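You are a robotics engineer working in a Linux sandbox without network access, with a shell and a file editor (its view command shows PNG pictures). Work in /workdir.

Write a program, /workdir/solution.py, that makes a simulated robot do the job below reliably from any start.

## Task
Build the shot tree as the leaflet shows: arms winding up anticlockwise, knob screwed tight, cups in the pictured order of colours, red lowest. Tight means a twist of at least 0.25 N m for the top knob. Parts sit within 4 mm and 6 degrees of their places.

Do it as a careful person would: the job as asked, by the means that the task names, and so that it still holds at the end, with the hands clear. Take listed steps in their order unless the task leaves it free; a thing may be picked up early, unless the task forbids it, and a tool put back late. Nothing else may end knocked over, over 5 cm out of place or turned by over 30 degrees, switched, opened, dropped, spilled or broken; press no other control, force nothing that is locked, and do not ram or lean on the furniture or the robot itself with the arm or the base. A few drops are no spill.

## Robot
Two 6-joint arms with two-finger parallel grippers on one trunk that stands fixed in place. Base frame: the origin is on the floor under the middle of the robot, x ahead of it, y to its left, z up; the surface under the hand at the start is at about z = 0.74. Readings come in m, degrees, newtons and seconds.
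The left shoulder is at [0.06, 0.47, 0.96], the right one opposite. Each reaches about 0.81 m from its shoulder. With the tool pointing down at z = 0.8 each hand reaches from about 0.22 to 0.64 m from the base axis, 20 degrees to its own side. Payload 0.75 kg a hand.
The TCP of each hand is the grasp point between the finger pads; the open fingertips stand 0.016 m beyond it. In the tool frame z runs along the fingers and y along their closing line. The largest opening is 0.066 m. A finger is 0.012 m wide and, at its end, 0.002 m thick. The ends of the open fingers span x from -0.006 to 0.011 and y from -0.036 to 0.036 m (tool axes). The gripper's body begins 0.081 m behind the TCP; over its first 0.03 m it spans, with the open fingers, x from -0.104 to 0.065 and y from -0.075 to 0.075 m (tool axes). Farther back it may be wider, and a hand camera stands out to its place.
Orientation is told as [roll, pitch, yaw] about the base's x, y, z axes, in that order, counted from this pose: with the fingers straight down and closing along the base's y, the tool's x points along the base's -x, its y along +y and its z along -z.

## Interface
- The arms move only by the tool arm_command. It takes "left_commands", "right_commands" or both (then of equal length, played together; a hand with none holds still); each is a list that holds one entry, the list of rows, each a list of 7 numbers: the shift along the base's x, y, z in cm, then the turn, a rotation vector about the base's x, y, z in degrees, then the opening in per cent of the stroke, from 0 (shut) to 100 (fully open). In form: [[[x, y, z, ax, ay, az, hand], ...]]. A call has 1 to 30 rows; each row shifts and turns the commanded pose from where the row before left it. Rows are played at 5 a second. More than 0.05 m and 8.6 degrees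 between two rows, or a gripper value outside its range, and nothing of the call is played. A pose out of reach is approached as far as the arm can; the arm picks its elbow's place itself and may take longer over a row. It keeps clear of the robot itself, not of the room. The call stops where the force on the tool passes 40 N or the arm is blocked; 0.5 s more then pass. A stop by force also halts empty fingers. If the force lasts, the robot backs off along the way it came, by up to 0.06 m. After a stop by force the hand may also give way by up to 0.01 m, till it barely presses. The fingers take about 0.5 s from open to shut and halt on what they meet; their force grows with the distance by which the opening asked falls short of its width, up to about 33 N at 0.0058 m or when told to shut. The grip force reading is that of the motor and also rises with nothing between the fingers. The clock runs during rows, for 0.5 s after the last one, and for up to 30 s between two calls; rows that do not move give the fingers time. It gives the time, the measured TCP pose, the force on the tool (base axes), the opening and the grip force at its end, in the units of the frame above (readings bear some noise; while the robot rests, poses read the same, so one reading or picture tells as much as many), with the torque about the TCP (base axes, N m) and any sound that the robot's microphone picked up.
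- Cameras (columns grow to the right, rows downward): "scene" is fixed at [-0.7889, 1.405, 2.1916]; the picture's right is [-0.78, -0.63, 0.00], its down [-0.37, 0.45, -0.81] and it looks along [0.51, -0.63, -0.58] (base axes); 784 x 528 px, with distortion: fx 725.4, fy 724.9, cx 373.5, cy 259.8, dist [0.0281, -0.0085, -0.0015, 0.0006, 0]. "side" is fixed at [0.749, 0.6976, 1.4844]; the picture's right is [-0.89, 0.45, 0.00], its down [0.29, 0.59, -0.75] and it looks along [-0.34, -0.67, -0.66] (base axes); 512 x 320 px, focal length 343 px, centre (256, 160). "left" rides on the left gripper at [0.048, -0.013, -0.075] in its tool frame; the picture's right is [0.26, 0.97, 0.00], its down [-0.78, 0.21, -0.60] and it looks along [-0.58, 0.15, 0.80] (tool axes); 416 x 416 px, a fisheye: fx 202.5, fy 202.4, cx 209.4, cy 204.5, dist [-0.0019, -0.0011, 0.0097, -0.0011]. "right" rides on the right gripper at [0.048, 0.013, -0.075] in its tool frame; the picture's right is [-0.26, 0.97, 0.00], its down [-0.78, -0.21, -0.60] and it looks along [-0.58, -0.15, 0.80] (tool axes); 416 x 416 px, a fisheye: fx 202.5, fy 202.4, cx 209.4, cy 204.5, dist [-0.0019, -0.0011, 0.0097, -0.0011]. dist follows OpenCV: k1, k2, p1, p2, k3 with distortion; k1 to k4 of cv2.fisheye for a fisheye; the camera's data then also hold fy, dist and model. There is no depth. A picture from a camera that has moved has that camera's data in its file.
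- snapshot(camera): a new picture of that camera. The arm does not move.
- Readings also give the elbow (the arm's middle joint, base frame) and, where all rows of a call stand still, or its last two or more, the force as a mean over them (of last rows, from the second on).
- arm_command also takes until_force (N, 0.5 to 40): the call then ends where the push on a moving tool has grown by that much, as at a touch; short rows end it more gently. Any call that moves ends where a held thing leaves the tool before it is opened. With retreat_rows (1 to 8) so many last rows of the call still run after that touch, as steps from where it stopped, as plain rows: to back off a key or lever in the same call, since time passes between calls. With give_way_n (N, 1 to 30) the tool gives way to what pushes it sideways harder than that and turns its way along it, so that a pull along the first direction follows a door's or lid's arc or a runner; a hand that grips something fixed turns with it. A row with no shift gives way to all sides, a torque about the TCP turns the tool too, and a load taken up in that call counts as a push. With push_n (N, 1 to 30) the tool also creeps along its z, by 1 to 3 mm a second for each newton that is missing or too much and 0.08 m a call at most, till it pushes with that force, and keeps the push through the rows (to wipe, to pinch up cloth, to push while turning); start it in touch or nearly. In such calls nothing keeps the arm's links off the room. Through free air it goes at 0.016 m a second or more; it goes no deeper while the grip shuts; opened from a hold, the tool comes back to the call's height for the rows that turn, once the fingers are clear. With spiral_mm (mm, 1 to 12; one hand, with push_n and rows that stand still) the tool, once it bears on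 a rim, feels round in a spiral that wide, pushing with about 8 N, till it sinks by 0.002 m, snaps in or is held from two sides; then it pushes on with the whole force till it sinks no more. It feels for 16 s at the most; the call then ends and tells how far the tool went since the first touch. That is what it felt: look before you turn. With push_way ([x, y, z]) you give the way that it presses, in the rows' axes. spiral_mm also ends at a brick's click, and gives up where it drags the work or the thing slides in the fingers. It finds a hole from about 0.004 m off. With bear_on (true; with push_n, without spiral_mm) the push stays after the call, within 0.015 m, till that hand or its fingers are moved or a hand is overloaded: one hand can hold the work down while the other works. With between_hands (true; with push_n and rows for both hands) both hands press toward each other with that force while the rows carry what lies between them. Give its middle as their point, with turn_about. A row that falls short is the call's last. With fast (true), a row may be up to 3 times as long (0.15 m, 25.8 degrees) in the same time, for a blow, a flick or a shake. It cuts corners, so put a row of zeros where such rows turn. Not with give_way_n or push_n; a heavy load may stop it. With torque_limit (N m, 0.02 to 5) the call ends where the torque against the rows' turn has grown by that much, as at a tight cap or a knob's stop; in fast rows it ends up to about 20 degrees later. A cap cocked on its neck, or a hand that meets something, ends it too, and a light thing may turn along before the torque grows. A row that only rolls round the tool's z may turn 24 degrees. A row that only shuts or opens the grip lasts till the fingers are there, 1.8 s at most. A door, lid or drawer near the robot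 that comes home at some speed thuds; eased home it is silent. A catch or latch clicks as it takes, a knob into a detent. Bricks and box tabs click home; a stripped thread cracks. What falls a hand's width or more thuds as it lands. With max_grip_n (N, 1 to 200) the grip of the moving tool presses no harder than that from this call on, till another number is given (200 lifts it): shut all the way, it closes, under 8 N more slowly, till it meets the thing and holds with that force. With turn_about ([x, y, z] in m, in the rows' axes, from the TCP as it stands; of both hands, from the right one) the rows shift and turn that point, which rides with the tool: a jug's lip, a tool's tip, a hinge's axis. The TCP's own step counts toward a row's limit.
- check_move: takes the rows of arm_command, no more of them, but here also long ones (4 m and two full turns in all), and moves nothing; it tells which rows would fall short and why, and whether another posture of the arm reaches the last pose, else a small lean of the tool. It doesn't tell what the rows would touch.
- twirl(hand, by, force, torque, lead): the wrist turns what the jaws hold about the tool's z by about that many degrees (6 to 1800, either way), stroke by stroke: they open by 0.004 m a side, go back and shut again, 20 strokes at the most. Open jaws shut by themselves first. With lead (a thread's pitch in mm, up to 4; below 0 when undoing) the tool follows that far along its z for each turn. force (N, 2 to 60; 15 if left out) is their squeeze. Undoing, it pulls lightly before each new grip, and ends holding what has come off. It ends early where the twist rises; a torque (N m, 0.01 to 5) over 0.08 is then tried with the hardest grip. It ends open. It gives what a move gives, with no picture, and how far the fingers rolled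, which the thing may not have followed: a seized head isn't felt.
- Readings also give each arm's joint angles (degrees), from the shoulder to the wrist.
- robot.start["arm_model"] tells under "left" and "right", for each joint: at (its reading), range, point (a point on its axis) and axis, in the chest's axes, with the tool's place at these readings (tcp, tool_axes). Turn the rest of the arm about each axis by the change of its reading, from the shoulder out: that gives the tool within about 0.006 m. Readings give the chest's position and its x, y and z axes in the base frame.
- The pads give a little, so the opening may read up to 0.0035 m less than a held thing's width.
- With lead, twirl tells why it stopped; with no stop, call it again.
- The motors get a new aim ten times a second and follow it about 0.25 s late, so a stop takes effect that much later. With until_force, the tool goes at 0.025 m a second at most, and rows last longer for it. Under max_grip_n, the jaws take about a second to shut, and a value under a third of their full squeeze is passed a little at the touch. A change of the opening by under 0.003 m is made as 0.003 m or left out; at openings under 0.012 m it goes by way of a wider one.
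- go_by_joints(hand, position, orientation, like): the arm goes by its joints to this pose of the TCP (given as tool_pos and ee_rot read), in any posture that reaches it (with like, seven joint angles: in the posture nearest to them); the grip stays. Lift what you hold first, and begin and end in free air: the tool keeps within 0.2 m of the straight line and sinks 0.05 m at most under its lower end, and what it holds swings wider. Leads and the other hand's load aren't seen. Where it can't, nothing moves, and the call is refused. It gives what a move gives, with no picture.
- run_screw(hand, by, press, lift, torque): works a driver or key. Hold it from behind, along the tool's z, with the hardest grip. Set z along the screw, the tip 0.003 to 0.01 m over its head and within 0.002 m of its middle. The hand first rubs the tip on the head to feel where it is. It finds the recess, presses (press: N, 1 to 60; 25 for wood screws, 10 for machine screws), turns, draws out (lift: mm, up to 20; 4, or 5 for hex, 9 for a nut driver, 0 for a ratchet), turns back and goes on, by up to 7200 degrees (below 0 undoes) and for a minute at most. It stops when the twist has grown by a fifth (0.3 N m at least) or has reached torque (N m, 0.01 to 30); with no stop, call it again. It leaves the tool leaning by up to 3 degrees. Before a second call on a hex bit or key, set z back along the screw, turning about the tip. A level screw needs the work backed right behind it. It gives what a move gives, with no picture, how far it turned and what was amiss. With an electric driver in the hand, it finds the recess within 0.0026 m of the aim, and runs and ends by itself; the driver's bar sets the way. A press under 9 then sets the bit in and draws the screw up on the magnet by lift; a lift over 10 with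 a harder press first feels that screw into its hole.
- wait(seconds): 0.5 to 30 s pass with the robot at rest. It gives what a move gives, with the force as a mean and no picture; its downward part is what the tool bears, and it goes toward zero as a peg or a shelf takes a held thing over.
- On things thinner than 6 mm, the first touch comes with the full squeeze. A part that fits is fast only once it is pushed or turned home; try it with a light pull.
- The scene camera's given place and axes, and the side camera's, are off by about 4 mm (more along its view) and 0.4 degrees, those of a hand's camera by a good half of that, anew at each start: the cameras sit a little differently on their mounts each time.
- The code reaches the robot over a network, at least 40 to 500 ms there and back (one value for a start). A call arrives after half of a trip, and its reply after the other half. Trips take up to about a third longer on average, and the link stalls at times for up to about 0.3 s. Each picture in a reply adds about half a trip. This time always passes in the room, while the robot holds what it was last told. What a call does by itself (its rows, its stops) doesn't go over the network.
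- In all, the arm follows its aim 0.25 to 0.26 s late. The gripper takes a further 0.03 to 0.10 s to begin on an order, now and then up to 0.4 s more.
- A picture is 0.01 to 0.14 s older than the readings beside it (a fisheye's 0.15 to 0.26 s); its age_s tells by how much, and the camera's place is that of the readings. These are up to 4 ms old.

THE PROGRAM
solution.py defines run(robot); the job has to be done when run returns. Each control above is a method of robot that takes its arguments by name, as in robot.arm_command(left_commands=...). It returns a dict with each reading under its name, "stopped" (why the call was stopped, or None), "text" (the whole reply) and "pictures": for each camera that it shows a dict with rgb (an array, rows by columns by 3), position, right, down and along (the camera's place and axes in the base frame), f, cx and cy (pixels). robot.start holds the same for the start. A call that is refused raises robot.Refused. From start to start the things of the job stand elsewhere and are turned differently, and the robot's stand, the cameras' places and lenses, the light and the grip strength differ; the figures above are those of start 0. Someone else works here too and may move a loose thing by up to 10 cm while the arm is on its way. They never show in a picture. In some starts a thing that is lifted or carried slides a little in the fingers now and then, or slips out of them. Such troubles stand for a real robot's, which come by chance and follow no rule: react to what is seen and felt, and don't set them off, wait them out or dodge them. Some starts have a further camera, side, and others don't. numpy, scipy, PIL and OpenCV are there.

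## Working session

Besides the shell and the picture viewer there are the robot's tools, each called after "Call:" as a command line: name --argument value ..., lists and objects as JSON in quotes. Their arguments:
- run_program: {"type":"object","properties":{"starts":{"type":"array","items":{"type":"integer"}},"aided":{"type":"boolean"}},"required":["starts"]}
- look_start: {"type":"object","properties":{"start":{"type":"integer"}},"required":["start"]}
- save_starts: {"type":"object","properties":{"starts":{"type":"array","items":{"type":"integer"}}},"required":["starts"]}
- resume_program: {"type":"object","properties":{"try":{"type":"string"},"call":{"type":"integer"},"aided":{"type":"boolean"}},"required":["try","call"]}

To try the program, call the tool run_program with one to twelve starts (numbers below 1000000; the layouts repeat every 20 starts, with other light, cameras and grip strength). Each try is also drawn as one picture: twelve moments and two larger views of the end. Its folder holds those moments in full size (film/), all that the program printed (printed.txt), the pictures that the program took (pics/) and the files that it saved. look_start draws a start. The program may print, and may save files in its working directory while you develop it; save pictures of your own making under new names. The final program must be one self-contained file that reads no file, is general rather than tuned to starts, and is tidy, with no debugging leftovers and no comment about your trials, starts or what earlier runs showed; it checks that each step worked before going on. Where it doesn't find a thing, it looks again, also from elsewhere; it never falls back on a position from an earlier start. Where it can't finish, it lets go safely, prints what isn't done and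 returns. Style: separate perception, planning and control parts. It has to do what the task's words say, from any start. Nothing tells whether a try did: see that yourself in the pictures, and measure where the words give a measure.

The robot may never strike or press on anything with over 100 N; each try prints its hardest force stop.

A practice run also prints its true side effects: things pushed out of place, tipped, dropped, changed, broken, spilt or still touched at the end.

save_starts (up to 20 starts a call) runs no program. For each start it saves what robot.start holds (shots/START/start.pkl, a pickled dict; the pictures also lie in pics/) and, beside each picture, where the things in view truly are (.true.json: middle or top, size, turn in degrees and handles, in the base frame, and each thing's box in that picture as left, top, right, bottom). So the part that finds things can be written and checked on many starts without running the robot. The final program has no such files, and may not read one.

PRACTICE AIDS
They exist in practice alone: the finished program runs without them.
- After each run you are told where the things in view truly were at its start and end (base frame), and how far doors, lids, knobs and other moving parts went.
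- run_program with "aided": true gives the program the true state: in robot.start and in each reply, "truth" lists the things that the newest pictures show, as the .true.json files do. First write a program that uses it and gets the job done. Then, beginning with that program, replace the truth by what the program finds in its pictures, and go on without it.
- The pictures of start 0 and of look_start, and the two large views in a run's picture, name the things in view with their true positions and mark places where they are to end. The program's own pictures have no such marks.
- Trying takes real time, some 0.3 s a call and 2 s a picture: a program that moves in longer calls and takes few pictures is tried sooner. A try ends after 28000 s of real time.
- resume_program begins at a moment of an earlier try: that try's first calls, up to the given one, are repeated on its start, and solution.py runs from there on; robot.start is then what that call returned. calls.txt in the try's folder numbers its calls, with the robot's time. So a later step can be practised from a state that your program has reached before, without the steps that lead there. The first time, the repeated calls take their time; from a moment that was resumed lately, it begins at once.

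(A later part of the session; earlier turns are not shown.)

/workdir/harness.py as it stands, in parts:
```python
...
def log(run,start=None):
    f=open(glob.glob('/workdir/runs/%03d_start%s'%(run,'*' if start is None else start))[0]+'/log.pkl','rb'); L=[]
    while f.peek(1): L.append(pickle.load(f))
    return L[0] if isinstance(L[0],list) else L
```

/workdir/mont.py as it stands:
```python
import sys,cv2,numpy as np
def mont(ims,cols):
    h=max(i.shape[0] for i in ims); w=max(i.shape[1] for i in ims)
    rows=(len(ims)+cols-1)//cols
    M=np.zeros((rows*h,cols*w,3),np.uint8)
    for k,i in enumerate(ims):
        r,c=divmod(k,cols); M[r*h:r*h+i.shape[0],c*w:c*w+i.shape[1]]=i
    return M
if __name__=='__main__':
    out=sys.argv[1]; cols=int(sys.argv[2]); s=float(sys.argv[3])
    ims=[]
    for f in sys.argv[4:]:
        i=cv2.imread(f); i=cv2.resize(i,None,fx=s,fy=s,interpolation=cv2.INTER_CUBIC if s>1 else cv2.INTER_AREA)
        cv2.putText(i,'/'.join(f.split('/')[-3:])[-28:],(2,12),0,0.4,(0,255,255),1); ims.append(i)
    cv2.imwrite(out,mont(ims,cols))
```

```bash
cd /workdir && sed -n 400,660p src/b_perception.py; cat ov.py devlog.py replay.py r1.py
```

```text
        self.doubt -= gain @ fit.information @ spill.T
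        self.doubt = (self.doubt + self.doubt.T) / 2
        for side in SIDES:
            self.calibration[side] += step[self.slot(side, 0).start:][:30].reshape(5, 6)
        for body in self.bodies:
            body.local = body.local @ from_twist(step[body.slot])

    def visible_edges(self, view, body):
        """The edges of a part that a view should show, and their share of its outline."""
        camera, T = view.camera, self.pose(body)
        eye = (invert(T) @ camera)[:3, 3]
        distance = np.linalg.norm(eye - body.shape.centre)
        edges = edges_of(body.shape, eye, 3 / view.focal[0])
        points = moved(T, edges.points)
        shown = sample(view.clear, view.project(moved(invert(camera), points))) > 0.99
        shown[shown] = ~self.drums([body]).hide(points[shown], camera[:3, 3], 0.005 * distance)
        return Edges(*(field[shown] for field in edges)), shown[edges.outer].mean()

    def measure(self, view, body, edges, extra=0.0):
        """Fits a part whose pose is in doubt by an extra covariance; gives the arguments for correct."""
        camera, T = view.camera, self.pose(body)
        J = self.body_change(body) - self.tool_change(view.side)
        J[:, self.slot(view.side, MOUNT)] -= adjoint(camera)
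        J = adjoint(invert(T)) @ J
        noise = spread(0.1 + 0.7 * np.linalg.norm(T[:3, 3] - camera[:3, 3]), 0.05 if body.shape is TREE else 0.2)
        doubt = J @ self.doubt @ J.T + noise + extra
        if body.shape is not ARM and edges.outer.all():
            noise[5, 5] = 1.0  # a round outline tells nothing of the turn
        return J, fit_pose(view, invert(camera) @ T, edges, view.likeness(body.colour), doubt), noise

    def observe(self, view):
        """Corrects the map by a view. Gives the parts that are plainly not where the map has them."""
        self.move(view.side, view.q)
        view.camera = self.camera(view.side)
        eye = view.camera[:3, 3]
        missing = []
        for body in sorted(self.bodies, key=lambda b: self.observing_order(b, eye)):
            body.seen = False
            if body.lost or body.sliding or np.linalg.norm(self.pose(body)[:3, 3] - eye) > 0.65:
                continue
            edges, share = self.visible_edges(view, body)
            if edges.outer.sum() < 12 or share < 0.15:
                continue
            J, fit, noise = self.measure(view, body, edges)
            if (fit.quality < 0.6 or fit.surprise > 30) and share > 0.4:
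                extra = self.shove(body)
                retry = self.measure(view, body, edges, extra)[1]
                if retry.quality > 0.6 and (retry.quality > fit.quality + 0.15 or fit.surprise > 30):
                    self.loosen(body, extra)
                    fit = retry
            trace("fit", view, body, edges, share, fit)
            if fit.quality > 0.45 and fit.surprise < 40:
                self.correct(J, fit, noise)
                body.seen, view.camera = True, self.camera(view.side)
            elif share > 0.5 and self.filled(view, body) < 0.5:
                missing.append(body)
        return missing

    def observing_order(self, body, eye):
        """Parts whose places are sure come first, as they pin down the camera for the others."""
        unsure = np.sqrt(np.trace(self.doubt[body.slot, body.slot][:3, :3]))
        return 50 * unsure + abs(np.linalg.norm(self.pose(body)[:3, 3] - eye) - 0.25)

    def shove(self, body):
        """Covariance of how a part may have been pushed or may have slid unnoticed."""
        if body.holder in SIDES:
            return spread(4, 6)
        if body.holder is not None:
            return spread(0, (0, 0, 3)) if body.shape is ARM else spread(2, (3, 3, 0))
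        return spread((6, 6, 0.1), (0.1, 0.1, 5)) if tilt_of(body.local) < 0.1 else spread(5, 5)

    def filled(self, view, body):
        """How far the picture has a part's colour where the map has the part."""
        camera, points = view.camera, moved(self.pose(body), balls_of(body.shape)[:, :3])
        pixels = view.project(moved(invert(camera), points))
        shown = (sample(view.clear, pixels) > 0.99) & ~self.drums([body]).hide(points, camera[:3, 3], 0.002)
        return sample(view.likeness(body.colour), pixels)[shown].mean() if shown.any() else 1.0


# ======================================================================================================
# Perception: finding the parts
# ======================================================================================================

GRID_STEP = 0.003
GRID = np.stack(np.meshgrid(*(np.arange(*span, GRID_STEP) for span in WORK_AREA.T), indexing="ij"), 2)
PLAIN_COLOURS = ["red", "green", "teal", "blue", "purple", "pink"]
ON_TABLE = spread((4, 4, 0.1), (0.1, 0.1, 4))


def cup_blob(view, colour):
    """Pixel and rough place of the patch that looks most like the cup of that colour, or None."""
    _, labels, stats, middles = cv2.connectedComponentsWithStats((view.likeness(colour) > 0.5).astype(np.uint8))
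    eye = view.read[:3, 3]
    places = on_level(eye, view.rays(middles) @ view.read[:3, :3].T, CUP.centre[2])
    areas = stats[:, 4] * (np.linalg.norm(places - eye, axis=1) / view.focal[0]) ** 2
    shown = np.bincount(labels.ravel(), view.clear.ravel()) / stats[:, 4]
    good = (areas > 0.001) & (areas < 0.006) & (shown > 0.9) & in_work_area(places, 0.08)
    good &= stats[:, 4] > 0.5 * stats[:, 2] * stats[:, 3]
    k = np.argmax(good * stats[:, 4])
    return (middles[k], places[k]) if good.any() else None


def calibrate_roughly(world, views):
    """Finds the joint offsets that make all views agree on where the plainly coloured cups stand."""
    blobs = [(n, c, *blob) for n, view in enumerate(views) for c, colour in enumerate(PLAIN_COLOURS)
             if (blob := cup_blob(view, colour))]
    guess = np.array([np.median([place[:2] for _, k, _, place in blobs if k == c] or [(0.5, 0)], 0)
                      for c in range(len(PLAIN_COLOURS))])

    def misses(x, tolerance):
        for side, offsets in zip(SIDES, x[:12].reshape(2, 6)):
            world.calibration[side][OFFSETS] = 3 * DEG * offsets
        to_camera = [invert(world.camera(view.side, view.q)) for view in views]
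        cups = np.c_[guess + 0.1 * x[12:].reshape(-1, 2), np.full(len(guess), CUP.centre[2])]
        off = np.array([views[n].project(moved(to_camera[n], cups[[c]]))[0] - pixel for n, c, pixel, _ in blobs])
        return np.r_[x, (off / 3 / np.sqrt(1 + (off ** 2).sum(1, keepdims=True) / tolerance ** 2)).ravel()]

    if len(blobs) < 12:
        raise Trouble("too few cups in sight")
    x = np.zeros(12 + guess.size)
    for tolerance in (60, 20, 8):
        result = least_squares(misses, x, args=(tolerance,), xtol=1e-3, ftol=1e-3)
        x = result.x
    trace("rough", len(blobs), np.percentile(np.abs(3 * misses(x, 1000)[len(x):]), (50, 90, 100)))
    misses(x, 8)
    for view in views:
        view.camera = world.camera(view.side, view.q)
    slots = np.r_[tuple(world.slot(side, OFFSETS) for side in SIDES)]
    world.doubt[np.ix_(slots, slots)] = 2 * (3 * DEG) ** 2 * np.linalg.inv(result.jac.T @ result.jac)[:12, :12]


def overhead(world, views, colour, height):
    """A map of how much a level shows a colour in the views, leaving out what known parts cover."""
    points = np.dstack([GRID, np.full(GRID.shape[:2], height)])
    total, weight = np.zeros((2,) + GRID.shape[:2], np.float32)
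    for view in views:
        camera = view.camera
        free = view.clear.copy()
        for body in world.bodies:
            if not body.lost:
                for piece in itertools.chain(*body.shape.layers):
                    view.paint(free, moved(invert(camera) @ world.pose(body), piece), 0)
        pixels = view.project(moved(invert(camera), points))
        steep = ramp(unit(camera[:3, 3] - points)[..., 2], 0.3, 0.8)
        seen = steep * sample(cv2.erode(free, np.ones((3, 3), np.uint8)), pixels)
        total += seen * sample(view.likeness(colour), pixels)
        weight += seen
    return total / (weight + 0.03 * len(views))


def stencil(shape, T):
    """A filter that answers to the part's outline from above in a pose T."""
    half = int((np.abs(moved(T, np.vstack(shape.layers[0]))[:, :2]).max() + 0.016) / GRID_STEP)
    inside = np.zeros((2 * half + 1,) * 2, np.uint8)
    for piece, value in [(piece, 1) for piece in shape.layers[0]] + [(mouth, 0) for mouth in shape.hole]:
        cells = 16 * (moved(T, piece)[:, 1::-1] / GRID_STEP + half)
        cv2.fillConvexPoly(inside, cv2.convexHull(cells.astype(np.int32)), value, shift=4)
    gap = cv2.distanceTransform(1 - inside, cv2.DIST_L2, 3)
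    around = (gap > 1.5) & (gap < 5)
    return (inside / inside.sum() - around / around.sum()).astype(np.float32)


def likely_poses(world, views, body, rest, count=1, near=None):
    """The best few (score, pose) for a part that lies on the table as it does in the pose rest."""
    shape = body.shape
    centre = moved(rest, shape.centre[None])[0]
    evidence = overhead(world, views, body.colour, centre[2])
    is_round = shape is not ARM and abs(rest[2, 2]) > 0.99
    turned = [flat_pose(0, 0, yaw) @ flat_pose(*-centre[:2]) @ rest for yaw in np.arange(1 if is_round else 60) * 6 * DEG]
    scores = np.array([cv2.filter2D(evidence, -1, stencil(shape, T), borderType=cv2.BORDER_REPLICATE) for T in turned])
    best, which = scores.max(0), scores.argmax(0)
    if near is not None:
        best -= 0.3 * ramp(np.linalg.norm(GRID - near[:2], axis=2), 0.12, 0.4)
    found = []
    for _ in range(count):
        cell = np.unravel_index(best.argmax(), best.shape)
        found.append((best[cell], flat_pose(*GRID[cell]) @ turned[which[cell]]))
        best[np.linalg.norm(GRID - GRID[cell], axis=2) < 0.045] = -1
    return found


def post_yaw(views, tree):
    """The tree's turn, up to a facet, at which the post's creases lie on the sharpest edges; None if unclear."""
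    yaws = np.arange(-22.5, 22.5, 1.0) * DEG
    scores = np.zeros(len(yaws))
    for view in views:
        for k, yaw in enumerate(yaws):
            T = invert(view.camera) @ flat_pose(*tree.local[:2, 3], yaw)
            edges = edges_of(TREE, invert(T)[:3, 3], 1 / view.focal[0])
            if not edges.outer.all():
                pixels, normals, _ = project_edges(view, T, edges)
                products = np.c_[normals[:, 0] ** 2, normals.prod(1), normals[:, 1] ** 2]
                slope = np.sqrt(np.maximum((sample(view.slopes, pixels) * products).sum(1), 0))
                weight = sample(view.clear, pixels) * (edges.points[:, 2] > 0.14)
                scores[k] += (weight * np.minimum(slope, 0.05)).sum() / (weight.sum() + 100)
    trace("yaw", scores)
    return yaws[scores.argmax()] if scores.max() - np.median(scores) > 0.007 * np.sqrt(len(views)) else None


def find_parts(world, views):
    """Puts the tree, the cups, the arms and the knob on the map; those it does not find count as lost."""
    for shape, colour, count in ([(TREE, "dark", 1)] + [(CUP, colour, 1) for colour in PLAIN_COLOURS]
                                 + [(ARM, "gold", 8), (CUP, "orange", 1), (CUP, "yellow", 1), (KNOB, "dark", 1)]):
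        bodies = [world.add(shape, colour) for _ in range(count)]
        for body in bodies:
            body.lost = True
        for body, (score, T) in zip(bodies, likely_poses(world, views, bodies[0], np.eye(4), count)):
            trace("found", body.name, score, T)
            if score > 0.25:
                world.put(body, T, ON_TABLE)


def resting_poses(shape):
    """The ways in which a part can lie on the table, upright first."""
    turns = {"arm": [rot(1, 184 * DEG), rot(0, 90 * DEG) @ rot(2, 3 * DEG), rot(0, -90 * DEG) @ rot(2, -3 * DEG)],
             "cup": [rot(1, 84.4 * DEG), rot(1, np.pi)], "knob": [rot(1, 110 * DEG)], "tree": []}
    corners = np.vstack(shape.layers[0])
    return [pose(R, -(corners @ R[2]).min() * UP) for R in [np.eye(3)] + turns[shape.name]]


def refit(world, views, body, T, doubt, holder=None):
    """Tries a pose for a part on some views. Gives the mean quality of the fits and the fitted pose."""
    qualities, body.holder, body.local = [], holder, T
    for view in views:
        edges, share = world.visible_edges(view, body)
        if share > 0.25 and edges.outer.sum() >= 12:
            fit = fit_pose(view, invert(view.camera) @ world.pose(body), edges, view.likeness(body.colour), doubt)
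            qualities.append(fit.quality * (fit.surprise < 40))
            body.local = body.local @ from_twist(fit.twist)
            doubt = np.linalg.inv(np.linalg.inv(doubt) + fit.information) + spread(1, 1)
    return np.mean(qualities or 0), body.local


def find_again(world, views, body):
    """Looks for a lost part in some views, in any way that it can lie. Tells whether it is found."""
    holder, local, last, tries = body.holder, body.local, world.pose(body), []
    quality, T = refit(world, views, body, local, world.shove(body) + spread(1, 1), holder)
    if quality > 0.75:
        world.put(body, T, world.shove(body) + spread(0.3, 0.3), holder)
        return True
    for k, rest in enumerate(resting_poses(body.shape)):
        for score, T in likely_poses(world, views, body, rest, 2, last[:3, 3]):
            if score > 0.2:
                level = adjoint(pose(T[:3, :3].T))
                doubt = level @ spread((7, 7, 1), (1.5, 1.5, 9)) @ level.T
                quality, T = refit(world, views, body, T, doubt)
                tries.append((quality + 0.3 * score + 0.1 * (k == 0), quality, k, T))
    _, quality, k, T = max(tries, key=lambda t: t[0], default=(0, 0, 0, None))
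    trace("again", body.name, [(t[:3], t[3][:3, 3]) for t in tries])
    if quality < 0.65:
        body.holder, body.local = holder, local
        return False
    if k == 0 and T[2, 3] < 0.003 and tilt_of(T) < 3 * DEG:
        world.put(body, flat_pose(*T[:2, 3], yaw_of(T)), ON_TABLE)
    else:
        world.put(body, T, spread(3, 4))
    return True
import sys,cv2,glob
from mont import mont
d=glob.glob('runs/%03d_start%s'%(int(sys.argv[1]),sys.argv[2]))[0]; s=float(sys.argv[4]); ims=[]; crop=eval(sys.argv[6]) if len(sys.argv)>6 else None
for c in eval(sys.argv[3]):
    im=cv2.imread(d+'/ov/%04d.jpg'%c)
    if im is None: continue
    if crop: im=im[2*crop[1]:2*crop[3],2*crop[0]:2*crop[2]]
    im=cv2.resize(im,None,fx=s,fy=s,interpolation=cv2.INTER_AREA if s<1 else cv2.INTER_CUBIC); cv2.putText(im,'c%d'%c,(2,14),0,0.5,(0,255,255)); ims.append(im)
cv2.imwrite('v/a.png',mont(ims,int(sys.argv[5])))
import numpy as np,pickle,cv2,os
def attach(P,job,rec=None,draw=True):
    D=P.DEG; fits=[]; W=job.world; os.makedirs('ov',exist_ok=True)
    def n(): return len(rec.log)-1 if rec else 0
    def trace(kind,*a):
        if kind=='force': a[0].force=a[1]
        elif kind=='fit':
            v,b,e,share,f=a; T=P.invert(v.camera)@W.pose(b)@P.from_twist(f.twist); fits.append((b,share,f,v.project(P.moved(T,e.points)),v))
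        elif kind=='look':
            v=a[0]; F=[f for f in fits if f[4] is v]; fits.clear()
            print('   look c%d'%n(),' '.join('%s%s:%.2f/%.2f/%d'%(b.name[:3],'*' if b.holder in P.SIDES else '',s,f.quality,f.surprise) for b,s,f,_,_ in F if b.holder in P.SIDES or b.shape is P.TREE or f.quality<0.6 or f.surprise>15),'n',len(F),*['LOST '+b.name for b in W.bodies if b.lost])
            if draw:
                im=cv2.resize(np.clip(v.tone[:,:,::-1]*185,0,255).astype(np.uint8),None,fx=2,fy=2,interpolation=cv2.INTER_CUBIC)
                for b,s,f,px,_ in F:
                    for p in px: cv2.circle(im,(int(round(p[0]*2+.5)),int(round(p[1]*2+.5))),1,(0,255,0) if b.seen else (0,0,255),-1)
                cv2.imwrite('ov/%04d.jpg'%n(),im,[1,88])
        elif kind=='travel': print('   travel c%d'%n(),a[0][0],a[1]/D)
        elif kind=='path':
            T=W.tool(a[0]); L=job.hands.limbs[a[0]]; print('   path c%d'%n(),a[0][0],'at',T[:3,3]*1000,'err',(T[:3,3]-a[1][:3,3])*1000,P.to_twist(P.pose(T[:3,:3]@a[1][:3,:3].T))[3:]/D,'F',L.force,'T',L.torque,'w %.1f'%(L.width*1000))
        elif kind=='align': print('   align',a[0]/[1e-3,1e-3,D])
        elif kind=='found': a[1]<0.45 and print('weak',a[0],a[1])
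        elif kind=='yaw': print('yaw',((a[0]-a[0].min())[::2]*1000).round().astype(int))
        elif kind=='step':
            o=[]
            for x in a:
                if getattr(x,'dtype',None)==P.Grasp: T=x['tool']; x='tilt %d %s az %d%s cost %.1f'%(round(np.arccos(-T[2,2])/D),'top' if T[2,0]>0 else 'below',round(np.arctan2(T[1,2],T[0,2])/D),' dish' if T[0,3]>0.05 else '',x['cost'])
                o.append(round(float(x),4) if isinstance(x,float) else x)
            print('c%d'%n(),*o)
        else: print('  ',kind,*a)
    P.trace=trace
import os; os.environ['OMP_NUM_THREADS']=os.environ['OPENBLAS_NUM_THREADS']='1'
import harness, numpy as np
class End(Exception): pass
class Replay:
    class Refused(Exception): pass
    def __init__(s,run,start,upto=10**9):
        s.L=harness.log(run,start); s.start=harness.fat(s.L[0][2]); s.log=[s.L[0]]; s.upto=upto
    def __getattr__(s,name):
        def call(**k):
            i=len(s.log)
            if i>=len(s.L) or i>s.upto: raise End('end of log')
            if s.L[i][0]!=name: raise End('diverged at %d: %s vs %s'%(i,name,s.L[i][0]))
            s.log.append(s.L[i]); return harness.fat(s.L[i][2])
        return call
import replay,harness,sys,numpy as np,devlog
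P=harness.load(); D=P.DEG
R=replay.Replay(int(sys.argv[1]),sys.argv[2]); j=P.Job(R); devlog.attach(P,j,R,False)
try: j.build()
except replay.End as e: print(e)
```

```bash
cd /workdir && grep -n "=====" runs/029_start202/out.txt | tail -12; awk '/===== pink/{f=1} f' runs/029_start202/out.txt | cut -c1-220 | head -90
```

```text
772:c629 ===== green cup in its dish
803:c652 ===== teal cup in its dish
829:c672 ===== blue cup in its dish
885:c717 ===== purple cup in its dish
906:c734 ===== pink cup in its dish
974:c784 ===== pink cup in its dish
978:c784 ===== pink cup in its dish
982:c784 ===== pink cup in its dish
986:c784 ===== pink cup in its dish
990:c784 ===== pink cup in its dish
994:c784 ===== pink cup in its dish
998:c784 ===== pink cup in its dish
c734 ===== pink cup in its dish
c734 reach pink cup left tilt 30 below az 15 cost 0.0
   travel c735 r [ 0.16 -0.11 -0.28 -0.05  0.29  0.26]
   travel c736 l [-0.17  0.12 -0.12  0.37  0.03 -0.52]
   look c737  n 1
   path c738 l at [580.77 292.45  48.9 ] err [ 1.12  1.12 -1.36] [0.06 0.02 0.28] F [ 0.4 -0.1 -0.4] T [0.   0.04 0.04] w 58.2
   look c739  n 1
   align [1.48 1.98 0.29]
   grip 0.0418 0.043
   path c741 l at [579.57 292.82 102.63] err [-1.15  0.49 -0.64] [-0.01  0.13 -0.06] F [ 2.8 -1.6 -0.8] T [0.04 0.02 0.02] w 41.8
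   look c742 pin*:0.62/0.91/1 n 1
   travel c743 l [ 0.01  0.31 -0.31 -0.19 -0.2   0.17]
   look c744 arm:0.66/0.83/17 tre:0.26/1.00/6 pin*:0.62/0.85/2 n 10
   path c745 l at [548.2   63.56 243.54] err [ 1.04  1.85 -1.36] [-0.02  0.15  0.34] F [ 6.2 -4.6  1.6] T [ 0.04  0.07 -0.02] w 41.8
   look c746 arm:0.70/0.80/15 tre:0.24/0.98/3 pin*:0.62/0.90/1 n 11
   align [1.79 1.71 0.54]
   path c747 l at [545.9   61.97 245.63] err [-1.23  0.1   0.6 ] [ 0.05  0.18 -0.45] F [-3.4  3.4 -1.8] T [-0.08 -0.07  0.01] w 41.8
   look c748 tre:0.24/1.00/2 pin*:0.62/0.88/0 n 11
   align [1.33 0.75 0.53]
   path c749 l at [548.06  61.52 246.84] err [ 0.95 -0.5   1.77] [-0.03 -0.24  0.07] F [ 1.  -0.4 -0.1] T [ 0.01 -0.06  0.02] w 41.8
   look c750 tre:0.24/0.98/4 pin*:0.62/0.90/0 n 9
   align [0.97 1.74 0.15]
   path c751 l at [546.56  60.54 241.59] err [ 0.2  -1.3  12.53] [-0.87 -0.74  0.14] F [-2.8  3.8 -0.2] T [-0.09 -0.1   0.03] w 41.4
   look c752 tre:0.23/1.00/4 pin*:0.62/0.60/12 n 10
c752 cup in? [-0.95 -1.98 11.95] 1.2746
   path c753 l at [546.09  62.75 247.32] err [-0.77  0.86  2.61] [-0.02  0.06 -0.06] F [-4.1  3.6 -2. ] T [-0.09 -0.04 -0.01] w 41.4
   look c754 tre:0.24/1.00/3 pin*:0.62/0.73/12 n 12
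   align [1.16 2.96 0.18]
   path c755 l at [545.85  62.72 246.46] err [-0.79  1.    2.17] [0.13 0.04 0.2 ] F [-5.   4.2 -3.3] T [-0.08 -0.13  0.01] w 41.4
   look c756 tre:0.23/1.00/2 pin*:0.62/0.78/5 n 12
   align [1.5  2.49 0.5 ]
   path c757 l at [545.41  60.98 244.42] err [-1.4  -0.65  0.38] [-0.15  0.08  0.02] F [ 1.8 -3.2  0.5] T [0.06 0.08 0.  ] w 41.4
   look c758 tre:0.24/1.00/6 pin*:0.62/0.84/2 n 11
   align [1.47 0.75 0.59]
   path c759 l at [547.07  60.54 244.87] err [ 0.07 -1.05  0.92] [-0.09  0.04 -0.04] F [-3.3  2.7 -1.9] T [-0.03 -0.11  0.05] w 41.4
   look c760 tre:0.24/0.98/2 pin*:0.62/0.87/1 n 11
   align [0.96 0.61 0.33]
   path c761 l at [547.07  59.48 229.4 ] err [ 0.57 -1.8   1.4 ] [-0.39 -0.48 -0.11] F [ 0.3 -0.3  2.3] T [-0.11 -0.11  0.03] w 39.0
   look c762 tre:0.22/1.00/2 pin*:0.36/0.31/4 n 11
c762 cup in? [-0.77 -1.81  0.47] 0.6009
   path c764 l at [545.36  61.27 266.16] err [-0.55  0.04  2.61] [-0.1  -0.21 -0.21] F [-4.3  3.5 -1.3] T [0.04 0.02 0.  ] w 55.8
   look c765 arm:0.62/0.46/12 tre:0.26/0.73/4 pin:0.77/0.31/5 n 11
c765 cup set [0. 0. 0.] 0.0
   path c766 l at [547.03  60.4  301.01] err [ 1.6  -0.39 -5.1 ] [0.04 0.17 0.11] F [ 6.6 -4.2  3.4] T [ 0.03  0.08 -0.04] w 55.8
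c766 search pink cup
   travel c767 l [ 0.16 -0.25  0.24 -0.07 -0.07 -0.16]
   look c768 tre:0.31/1.00/2 n 16 LOST pink cup
   travel c770 l [-0.1   0.35 -0.01  0.03 -0.    0.29]
   look c771 arm:0.36/0.53/0 tre:0.26/1.00/0 n 14 LOST pink cup
   again pink cup []
   travel c772 l [-0.14  0.39 -0.87 -0.16  0.37 -0.1 ]
   look c773 tre:0.29/1.00/0 n 11 LOST pink cup
   again pink cup []
   travel c774 l [ 0.21  0.17 -0.02 -0.02 -0.09  0.08]
   look c775 arm:0.67/0.59/1 tre:0.20/1.00/0 n 10 LOST pink cup
   again pink cup []
   travel c777 l [-0.01  0.33 -0.17  0.17  0.18 -0.05]
   look c778 tre:0.30/1.00/0 n 10 LOST pink cup
   again pink cup []
   travel c779 l [ 0.22  0.25  0.16 -0.12 -0.38 -0.01]
   look c780 tre:0.19/1.00/1 n 16 LOST pink cup
   again pink cup []
   travel c781 l [-0.52  0.07 -0.4  -0.61  0.53  0.36]
   look c782 tre:0.21/1.00/0 n 14 LOST pink cup
   again pink cup []
   travel c783 l [-0.25 -0.82  1.25  0.04 -0.08 -0.18]
   look c784 arm:0.59/0.54/3 tre:0.31/1.00/1 n 14 LOST pink cup
   again pink cup [((np.float64(0.7784260456378643), np.float64(0.5889423076923077), 0), array([ 0.77, -0.08,  0.  ])), ((np.float64(0.7981995403766633), np.float64(0.7250000000000001), 1), array([ 0.78, -0.08,  0.02])),
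c784 ===== pink cup in its dish
c784 relay inf inf
c784 TROUBLE no way to take the pink cup to its place
Setback: no way to take the pink cup to its place
c784 ===== pink cup in its dish
c784 relay inf inf
c784 TROUBLE no way to take the pink cup to its place
Setback: no way to take the pink cup to its place
c784 ===== pink cup in its dish
c784 relay inf inf
c784 TROUBLE no way to take the pink cup to its place
Setback: no way to take the pink cup to its place
c784 ===== pink cup in its dish
c784 relay inf inf
c784 TROUBLE no way to take the pink cup to its place
Setback: no way to take the pink cup to its place
c784 ===== pink cup in its dish
c784 relay inf inf
c784 TROUBLE no way to take the pink cup to its place
Setback: no way to take the pink cup to its place
c784 ===== pink cup in its dish
c784 relay inf inf
```

```bash
cd /workdir && cat src/c_planning.py
```

```text
# ======================================================================================================
# Planning
# ======================================================================================================

LIFT = 0.055  # straight way up from a grasp and down to a place
CLOSE_MARGIN, TRAVEL_MARGIN = 0.003, 0.025
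SIDE_ROOM = 0.635  # how far to either side the arms go, unless parts lie farther out
EASY = 3.5  # the highest cost of a move that is made without looking for a way round
PARK = np.array([0, -30, 110, 0, 90, 0]) * DEG
# Postures of the right arm that see the whole table from above and tell all joint offsets apart.
SURVEY = DEG * np.array([
    (11, 43, 36, 54, 102, 143), (2, 36, 52, 57, 116, 25), (-15, -18, 129, 60, 74, -3), (15, 7, 81, 12, 93, -145),
    (72, 40, 45, -48, 76, -162), (51, -13, 129, -92, 33, -117), (58, 32, 54, -36, 92, -65),
    (56, 36, 49, -54, 117, -27)])

Grasp = np.dtype([("tool", float, (4, 4)), ("width", float), ("cost", float)])  # tool in the part's frame
# Poses of which a part is to reach one, the straight way down to it, and the turns that it is given there.
Goal = namedtuple("Goal", "poses lift turns", defaults=(LIFT, (0,)))
Move = namedtuple("Move", "cost side grasp pose")
NO_MOVE = Move(np.inf, None, None, None)


def mirrored(side, q):
    """A posture of the right arm, for either arm."""
    return q * (1 if side == "right" else np.array([-1, 1, 1, -1, 1, -1]))


def grasps_at(point, width, azimuths, tilts, best_tilt, cost_below=None, cost_on_top=None):
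    """Grasps round a point, angles in degrees, with the camera below and on top if given a cost for it."""
    cameras = [(on_top, cost) for on_top, cost in enumerate((cost_below, cost_on_top)) if cost is not None]
    return np.array([(pinching(np.array(point), leaning(azimuth * DEG, tilt * DEG, on_top)), width,
                      cost + ((tilt - best_tilt) / 25) ** 2)
                     for azimuth in azimuths for tilt in tilts for on_top, cost in cameras], Grasp)


def opening_for(width):
    return np.minimum(width + 0.017, STROKE)


ALL_ROUND = range(0, 360, 15)
RING_FLATS = (0, 45, -45, 135, -135, 180)
ROUND_DISH = [azimuth for azimuth in ALL_ROUND if abs(wrap(azimuth, 180)) <= 60]
THREADING_GRASPS = grasps_at((0, 0, 0.011), 2 * RING_FLAT, RING_FLATS, range(10, 45, 4), 28, cost_on_top=0)
TILTS = (5, 15, 25, 33, 40, 47, 54, 60)
GRASPS = {
    "arm": np.r_[grasps_at((0, 0, 0.011), 2 * RING_FLAT, RING_FLATS, TILTS, 20, 0, 0.3),
                 grasps_at((0, 0, 0.0165), 2 * RING_FLAT, (90, -90), TILTS, 20, 1.2, 1.5),
                 grasps_at((ARM_LENGTH, 0, 0.0095), 2 * DISH_RADIUS, ROUND_DISH, TILTS, 20, 0.7, 1)],
    "cup": grasps_at((0, 0, 0.038), 0.043, ALL_ROUND, range(0, 61, 10), 25, 0, 1.5),
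    "knob": grasps_at((0, 0, 0.009), 2 * KNOB_RADIUS, ALL_ROUND, TILTS, 15, 0, 1.5)}
SCREWING_GRASPS = grasps_at((0, 0, 0.009), 2 * KNOB_RADIUS, ALL_ROUND, range(8, 41, 4), 15, 0)
STRAIGHTENING_GRASPS = grasps_at((ARM_LENGTH, 0, 0.008), 2 * DISH_RADIUS,
                                 [a for a in ROUND_DISH if abs(wrap(a, 180)) <= 45], TILTS, 20, 0, 0.5)


def all_round(T):
    """The pose turned about its own upright axis in even steps."""
    return T @ pose(rot(2, np.array(ALL_ROUND) * DEG))


def clockwise(angle):
    return 0, -angle / 2, -angle


def strain(q):
    """A cost for postures near the joints' limits or near a singular one."""
    room = np.minimum(q - JOINT_MIN, JOINT_MAX - q) / DEG
    return (ramp(room, np.array([8, 8, 20, 15, 20, 8]), 0) ** 2).sum(-1) * 1.5


class Extent:
    """The part of the table that the parts were found on. The leaflet leans back somewhere beyond it."""

    def __init__(self):
        self.y = np.linspace(-0.7, 0.7, 71)
        self.far, self.near = np.full(len(self.y), 0.62), 0.3
        self.right, self.left = -0.4, 0.4

    def include(self, body):
        balls = balls_of(body.shape)
        x, y, _ = moved(body.local, balls[:, :3]).T
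        aside = np.maximum(np.abs(self.y[:, None] - y) - 0.1, 0)
        self.far = np.maximum(self.far, (x + balls[:, 3] + 0.035 - aside).max(1))
        self.near = min(self.near, (x - balls[:, 3]).min())
        self.right, self.left = min(self.right, (y - balls[:, 3]).min()), max(self.left, (y + balls[:, 3]).max())

    def inside(self, points):
        """How far points lie inside the part of the table that is fit for putting things down."""
        x, y = points[..., 0], points[..., 1]
        return np.minimum.reduce([x - self.near, 0.63 - x, y - self.right, self.left - y])

    def off_walls(self, y):
        """Distance to walls that may stand close beside the arms or the outermost parts."""
        return np.minimum(y - min(self.right - 0.08, -SIDE_ROOM), max(self.left + 0.08, SIDE_ROOM) - y)


class Room:
    """What one robot arm has to keep clear of, as the map has it now."""

    def __init__(self, planner, side, drums):
        self.world, self.extent, self.shunned = planner.world, planner.extent, planner.shunned[side]
        self.side, self.drums = side, drums

    def gaps(self, q, opening, load=None):
        """Least gaps to all else and to the table for postures q[n, 6]; load: balls in the tool's frame."""
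        elbow, wrist, as_read = forward(self.side, q)
        hand = hand_balls(opening)
        balls = hand if load is None else np.vstack([hand, load])
        points = np.concatenate([moved(self.world.tool(self.side, q), balls[:, :3]),
                                 np.stack([elbow, (elbow + wrist) / 2], 1)], 1)
        radii = np.r_[balls[:, 3], 0.04, 0.04]
        x, y, z = np.moveaxis(points, 2, 0)
        leaflet = np.interp(y, self.extent.y, self.extent.far) + 0.5 * z - x
        parked_arm = np.maximum(0.36 + SIDES[self.side] * y, x - 0.42)
        gaps = np.minimum.reduce([self.drums.distance(points), leaflet, parked_arm, self.extent.off_walls(y)]) - radii
        trunk = (moved(as_read, balls[:, :3])[..., ::2] - TRUNK_EDGE).max(2) - balls[:, 3]
        return np.minimum(gaps.min(1), trunk.min(1)), (z - radii).min(1)

    def clearance(self, q, opening, load=None):
        return np.minimum(*self.gaps(q, opening, load))

    def rate(self, tools, opening, lift=LIFT):
        """Costs of coming straight down to tool poses[n]; infinite where the hand cannot."""
        q = self.world.readings(self.side, raised(tools, np.linspace(0, lift, 4)[:, None]))
        good = within_limits(q).all(0) & (np.abs(np.diff(q, axis=0)).max((0, 2)) < 20 * DEG)
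        gap = np.where(good, np.inf, 0)
        for level in q:
            left = np.flatnonzero(gap > CLOSE_MARGIN)
            for some in np.array_split(left, len(left) // 300 + 1):
                to_things, to_table = self.gaps(level[some], opening)
                gap[some] = np.minimum.reduce([gap[some], to_things, np.where(to_table > 0.002, np.inf, 0)])
        costs = strain(q).max(0) + 3 * ramp(gap, 0.016, CLOSE_MARGIN) ** 2
        for T in self.shunned:
            near = np.linalg.norm(tools[:, :3, 3] - T[:3, 3], axis=1) < 0.09
            costs += 1.5 * near * ((tools[:, :3, :3] * T[:3, :3]).sum((1, 2)) > 1 + 2 * np.cos(20 * DEG))
        return np.where(gap > CLOSE_MARGIN, costs, np.inf)

    def rate_grasps(self, grasps, goal):
        """Costs [grasp, pose] of holding a part at each of a goal's poses."""
        costs = np.zeros((len(grasps), len(goal.poses)))
        for width, turn in itertools.product(np.unique(grasps["width"]), goal.turns):
            alike = grasps["width"] == width
            tools = (goal.poses @ flat_pose(0, 0, turn) @ grasps["tool"][alike, None]).reshape(-1, 4, 4)
            _, distinct, back = np.unique(tools.round(4).reshape(-1, 16) + 0.0, True, True, axis=0)
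            rated = self.rate(tools[distinct], opening_for(width), goal.lift)
            costs[alike] = np.maximum(costs[alike], rated[back].reshape(-1, len(goal.poses)))
        return costs

    def route(self, start, goal, opening, load=None):
        """Waypoints of a free way in joint space: a roadmap whose edges are checked only when wanted."""
        ends = np.array([start, goal])
        tools = self.world.tool(self.side, ends)
        over = self.world.readings(self.side, raised(tools, np.array([0.04, 0.09, 0.16, 0.25])[:, None]))
        back = self.world.readings(self.side, tools @ raised(np.eye(4), -np.array([0.06, 0.14])[:, None]))
        near = np.vstack([*over, *back])
        random = np.random.default_rng(0)
        scattered = start + random.uniform(0, 1, (120, 1)) * (goal - start)
        scattered += random.normal((0, -15, 0, 0, 0, 0), (10, 15, 15, 15, 15, 15), (120, 6)) * DEG
        nodes = np.vstack([near, scattered, mirrored(self.side, np.vstack([SURVEY, PARK]))])
        nodes = nodes[within_limits(nodes)]
        end_gaps = np.minimum(self.clearance(ends, opening, load), TRAVEL_MARGIN) - 0.002

        def free(q):
            to_ends = np.linalg.norm(self.world.tool(self.side, q)[:, None, :3, 3] - tools[:, :3, 3], axis=2)
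            return self.clearance(q, opening, load) > np.minimum((end_gaps + 0.15 * to_ends).min(1), TRAVEL_MARGIN)

        nodes = np.vstack([ends, nodes[free(nodes)]])
        steps = np.abs(nodes[:, None] - nodes) * (1, 1, 0.8, 0.5, 0.5, 0.35)
        lengths, checked = np.linalg.norm(steps, axis=2) + 0.15, set()
        for _ in range(400):
            distances, previous = dijkstra(lengths, indices=1, return_predecessors=True)
            if np.isinf(distances[0]):
                break
            path = [0]
            while path[-1] != 1:
                path.append(previous[path[-1]])
            for i, j in sorted(set(zip(path, path[1:])) - checked):
                if not free(np.linspace(nodes[i], nodes[j], int(steps[i, j].sum() / (1.2 * DEG)) + 3)).all():
                    lengths[i, j] = lengths[j, i] = np.inf
                    break
                checked.add((i, j))
            else:
                return nodes[path[1:]]
        raise Trouble("no free way for the " + self.side + " arm")


class Planner:
    """Chooses hands, grasps, places to put things down and places to look from."""

    def __init__(self, world):
        self.world, self.extent = world, Extent()
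        self.shunned = {side: [] for side in SIDES}  # tool poses at which something went wrong

    def room(self, side, without=(), extra=()):
        return Room(self, side, Drums([*self.world.placed(without), *extra]))

    def finished_tree(self):
        """The shapes and poses that the tree will be made of."""
        T = self.world.bodies[0].local
        return [(TREE, T)] + [(shape, T @ seat(level) @ offset)
                              for level in range(8) for shape, offset in ((ARM, np.eye(4)), (CUP, IN_DISH))]

    def access(self, body, without=(), extra=()):
        """The easiest way to take hold of a part, were some others gone and some extra shapes there."""
        grasps, T, best = GRASPS[body.shape.name], self.world.pose(body), NO_MOVE
        for side in SIDES:
            costs = grasps["cost"] + self.room(side, [body, *without], extra).rate_grasps(grasps, Goal(T[None]))[:, 0]
            if costs.min() < best.cost:
                best = Move(costs.min(), side, grasps[costs.argmin()], T)
        return best

    def shut_in(self, body):
        """Whether the finished tree would leave the hands no easy way to a part."""
        return self.access(body, self.world.bodies, self.finished_tree()).cost > EASY

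    def blockers(self, body):
        """The loose parts that keep the hands from a part."""
        loose = [other for other in self.world.loose() if other is not body]
        cost, side, grasp, T = self.access(body, loose)
        if side is None or self.access(body).cost < cost + EASY:
            return []
        return [other for other in loose if Room(self, side, Drums([(other.shape, other.local)])).rate_grasps(
            grasp[None], Goal(T[None]))[0, 0] > cost + 0.5]

    def holds(self, body, side, grasps, goal=None):
        """The grasps that work at a goal, or where the part is, with that cost added, and the best pose of each."""
        goal = goal or Goal(self.world.pose(body)[None])
        costs = self.room(side, [body]).rate_grasps(grasps, goal)
        good = np.isfinite(costs.min(1))
        usable = grasps[good]
        usable["cost"] += costs.min(1)[good]
        return usable, goal.poses[costs.argmin(1)[good]]

    def direct(self, body, grasps, goal, fetch=True):
        """The best way for one hand to hold a part at a goal, and to fetch it from where it is."""
        best = NO_MOVE
        for side in SIDES:
            usable, poses = self.holds(body, side, self.holds(body, side, grasps)[0] if fetch else grasps, goal)
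            if len(usable) and usable["cost"].min() < best.cost:
                k = usable["cost"].argmin()
                best = Move(usable["cost"][k], side, usable[k], poses[k])
        return best

    def free_spots(self, body, rest=np.eye(4)):
        """Poses on the table, grouped by place, at which a part stands clear of all else and of the tree's reach."""
        balls, drums = balls_of(body.shape), self.world.drums([body])
        post = self.world.bodies[0].local[:2, 3]
        centred = flat_pose(*-moved(rest, body.shape.centre[None])[0, :2]) @ rest
        for x, y in itertools.product(np.arange(0.28, 0.6, 0.035), np.arange(-0.49, 0.5, 0.035)):
            poses = all_round(flat_pose(x, y)) @ centred
            points = moved(poses, balls[:, :3])
            gaps = np.minimum.reduce([drums.distance(points) - 0.02, self.extent.inside(points),
                                      np.linalg.norm(points[..., :2] - post, axis=2) - CROWN - 0.012])
            good = (gaps - balls[:, 3]).min(1) > 0
            if good.any():
                yield poses[good]

    def relay(self, body, grasps, goal):
        """The best first leg of taking a part to a goal by way of a stop on the table, or else of two stops."""
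        all_grasps = GRASPS[body.shape.name]
        first = {side: self.holds(body, side, all_grasps)[0] for side in SIDES}
        second = {side: self.holds(body, side, grasps, goal)[0] for side in SIDES}
        leg = self.stopover(body, first, second)
        if leg.side is None:
            leg = self.stopover(body, first, {side: all_grasps for side in SIDES if len(second[side])})
            leg = leg._replace(cost=leg.cost + EASY)
        return leg

    def stopover(self, body, first, second):
        """The best move with one of the first grasps to a spot at which one of the second can take the part."""
        first, second = ({side: g[np.argsort(g["cost"])[:most]] for side, g in legs.items() if len(g)}
                         for legs, most in ((first, 30), (second, 100)))
        if not first or not second:
            return NO_MOVE
        rooms = {side: self.room(side, [body], self.finished_tree()) for side in SIDES}
        shoulders = np.array([SHOULDER[min(legs, key=lambda s: legs[s]["cost"][0])] for legs in (first, second)])
        spots = sorted(self.free_spots(body), key=lambda poses: (np.linalg.norm(
            moved(poses[0], body.shape.centre[None]) - shoulders, axis=1) ** 4).sum())
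        best, workable = NO_MOVE, 0
        for poses in spots:
            onward = np.min([(rooms[side].rate_grasps(g, Goal(poses)) + g["cost"][:, None]).min(0)
                             for side, g in second.items()], 0)
            poses, onward = poses[np.isfinite(onward)], onward[np.isfinite(onward)]
            for side, g in first.items() if len(poses) else ():
                costs = rooms[side].rate_grasps(g, Goal(poses)) + g["cost"][:, None] + onward
                k, n = np.unravel_index(costs.argmin(), costs.shape)
                workable += np.isfinite(costs[k, n])
                if costs[k, n] < best.cost:
                    best = Move(costs[k, n], side, g[k], poses[n])
            if workable >= 8:
                break
        return best

    def way_down(self, body, side, grasp):
        """The nearest free spot at which a hand can put down what it holds, or None."""
        here = self.world.pose(body)[:3, 3]
        for rest in resting_poses(body.shape)[:2]:
            for poses in sorted(self.free_spots(body, rest), key=lambda p: np.linalg.norm(p[0, :3, 3] - here)):
                usable, best = self.holds(body, side, grasp[None], Goal(poses))
                if len(usable) and usable["cost"][0] < grasp["cost"] + 2:
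                    return best[0]
        return None

    def tree_turn(self, tree, cups):
        """Which facet of the post to give the lowest arm so that the cups are easiest to set."""
        def cost(T):
            placed, total = [(TREE, T)] + [(ARM, T @ seat(level)) for level in range(8)], 0
            for level, cup in enumerate(cups):
                goal = T @ seat(level) @ IN_DISH
                nearer = "left" if cup.local[1, 3] > 0 else "right"
                grasps = GRASPS["cup"][::2]
                costs = {side: Room(self, side, Drums(placed)).rate_grasps(grasps, Goal(goal[None]))[:, 0]
                         for side in SIDES}
                total += min((costs[side] + grasps["cost"]).min(initial=20) + (side != nearer) for side in SIDES)
                placed.append((CUP, goal))
            return total

        return min(np.arange(8) * FACET, key=lambda turn: cost(tree.local @ flat_pose(0, 0, turn)))

    def viewpoints(self, side, point, distance, steepness):
        """Free postures from which the camera sees a point about so, with their azimuths, the easiest first."""
        azimuth, tilt, steeper, farther = np.array(list(itertools.product(
            np.array(ALL_ROUND) * DEG, np.array([0, 15, 30]) * DEG, np.array([0, -10, 10]) * DEG, (0, 0.15, 0.3)))).T
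        R = leaning(azimuth, tilt + 45 * DEG - steepness - steeper, False)
        eyes = point - distance * (1 + farther[:, None]) * (rot(2, azimuth) @ rot(1, steepness + steeper))[..., 0]
        q = self.world.readings(side, pose(R, eyes - R @ self.world.mounts[side][:3, 3]))
        good = np.flatnonzero(within_limits(q))
        good = good[self.room(side).clearance(q[good], STROKE) > TRAVEL_MARGIN]
        good = good[np.argsort((strain(q) + 0.5 * tilt + 2 * np.abs(steeper) + 3 * farther)[good])]
        return q[good], azimuth[good]
```

```bash
cd /workdir && python3 ov.py 29 202 "[744,750,752,760,762,765]" 1.0 3 "(60,40,340,330)"; python3 - <<'E'
import harness
L=harness.log(29,202)
for c in range(749,765):
    n,k,r=L[c]
    print(c,n,{a:b for a,b in k.items() if 'commands' not in a},r['left_tool_pos'],r['left_ft_force'],r['left_grip_width'],r['left_gripper_force'],r.get('stopped'), r['text'][:0])
E
```

```text
749 arm_command {} [0.5404, 0.059, 0.9863] [1.0, -0.4, -0.1] 0.0418 7.2 None Traceback (most recent call last):
  File "<stdin>", line 5, in <module>
KeyError: 'left_tool_pos'
```

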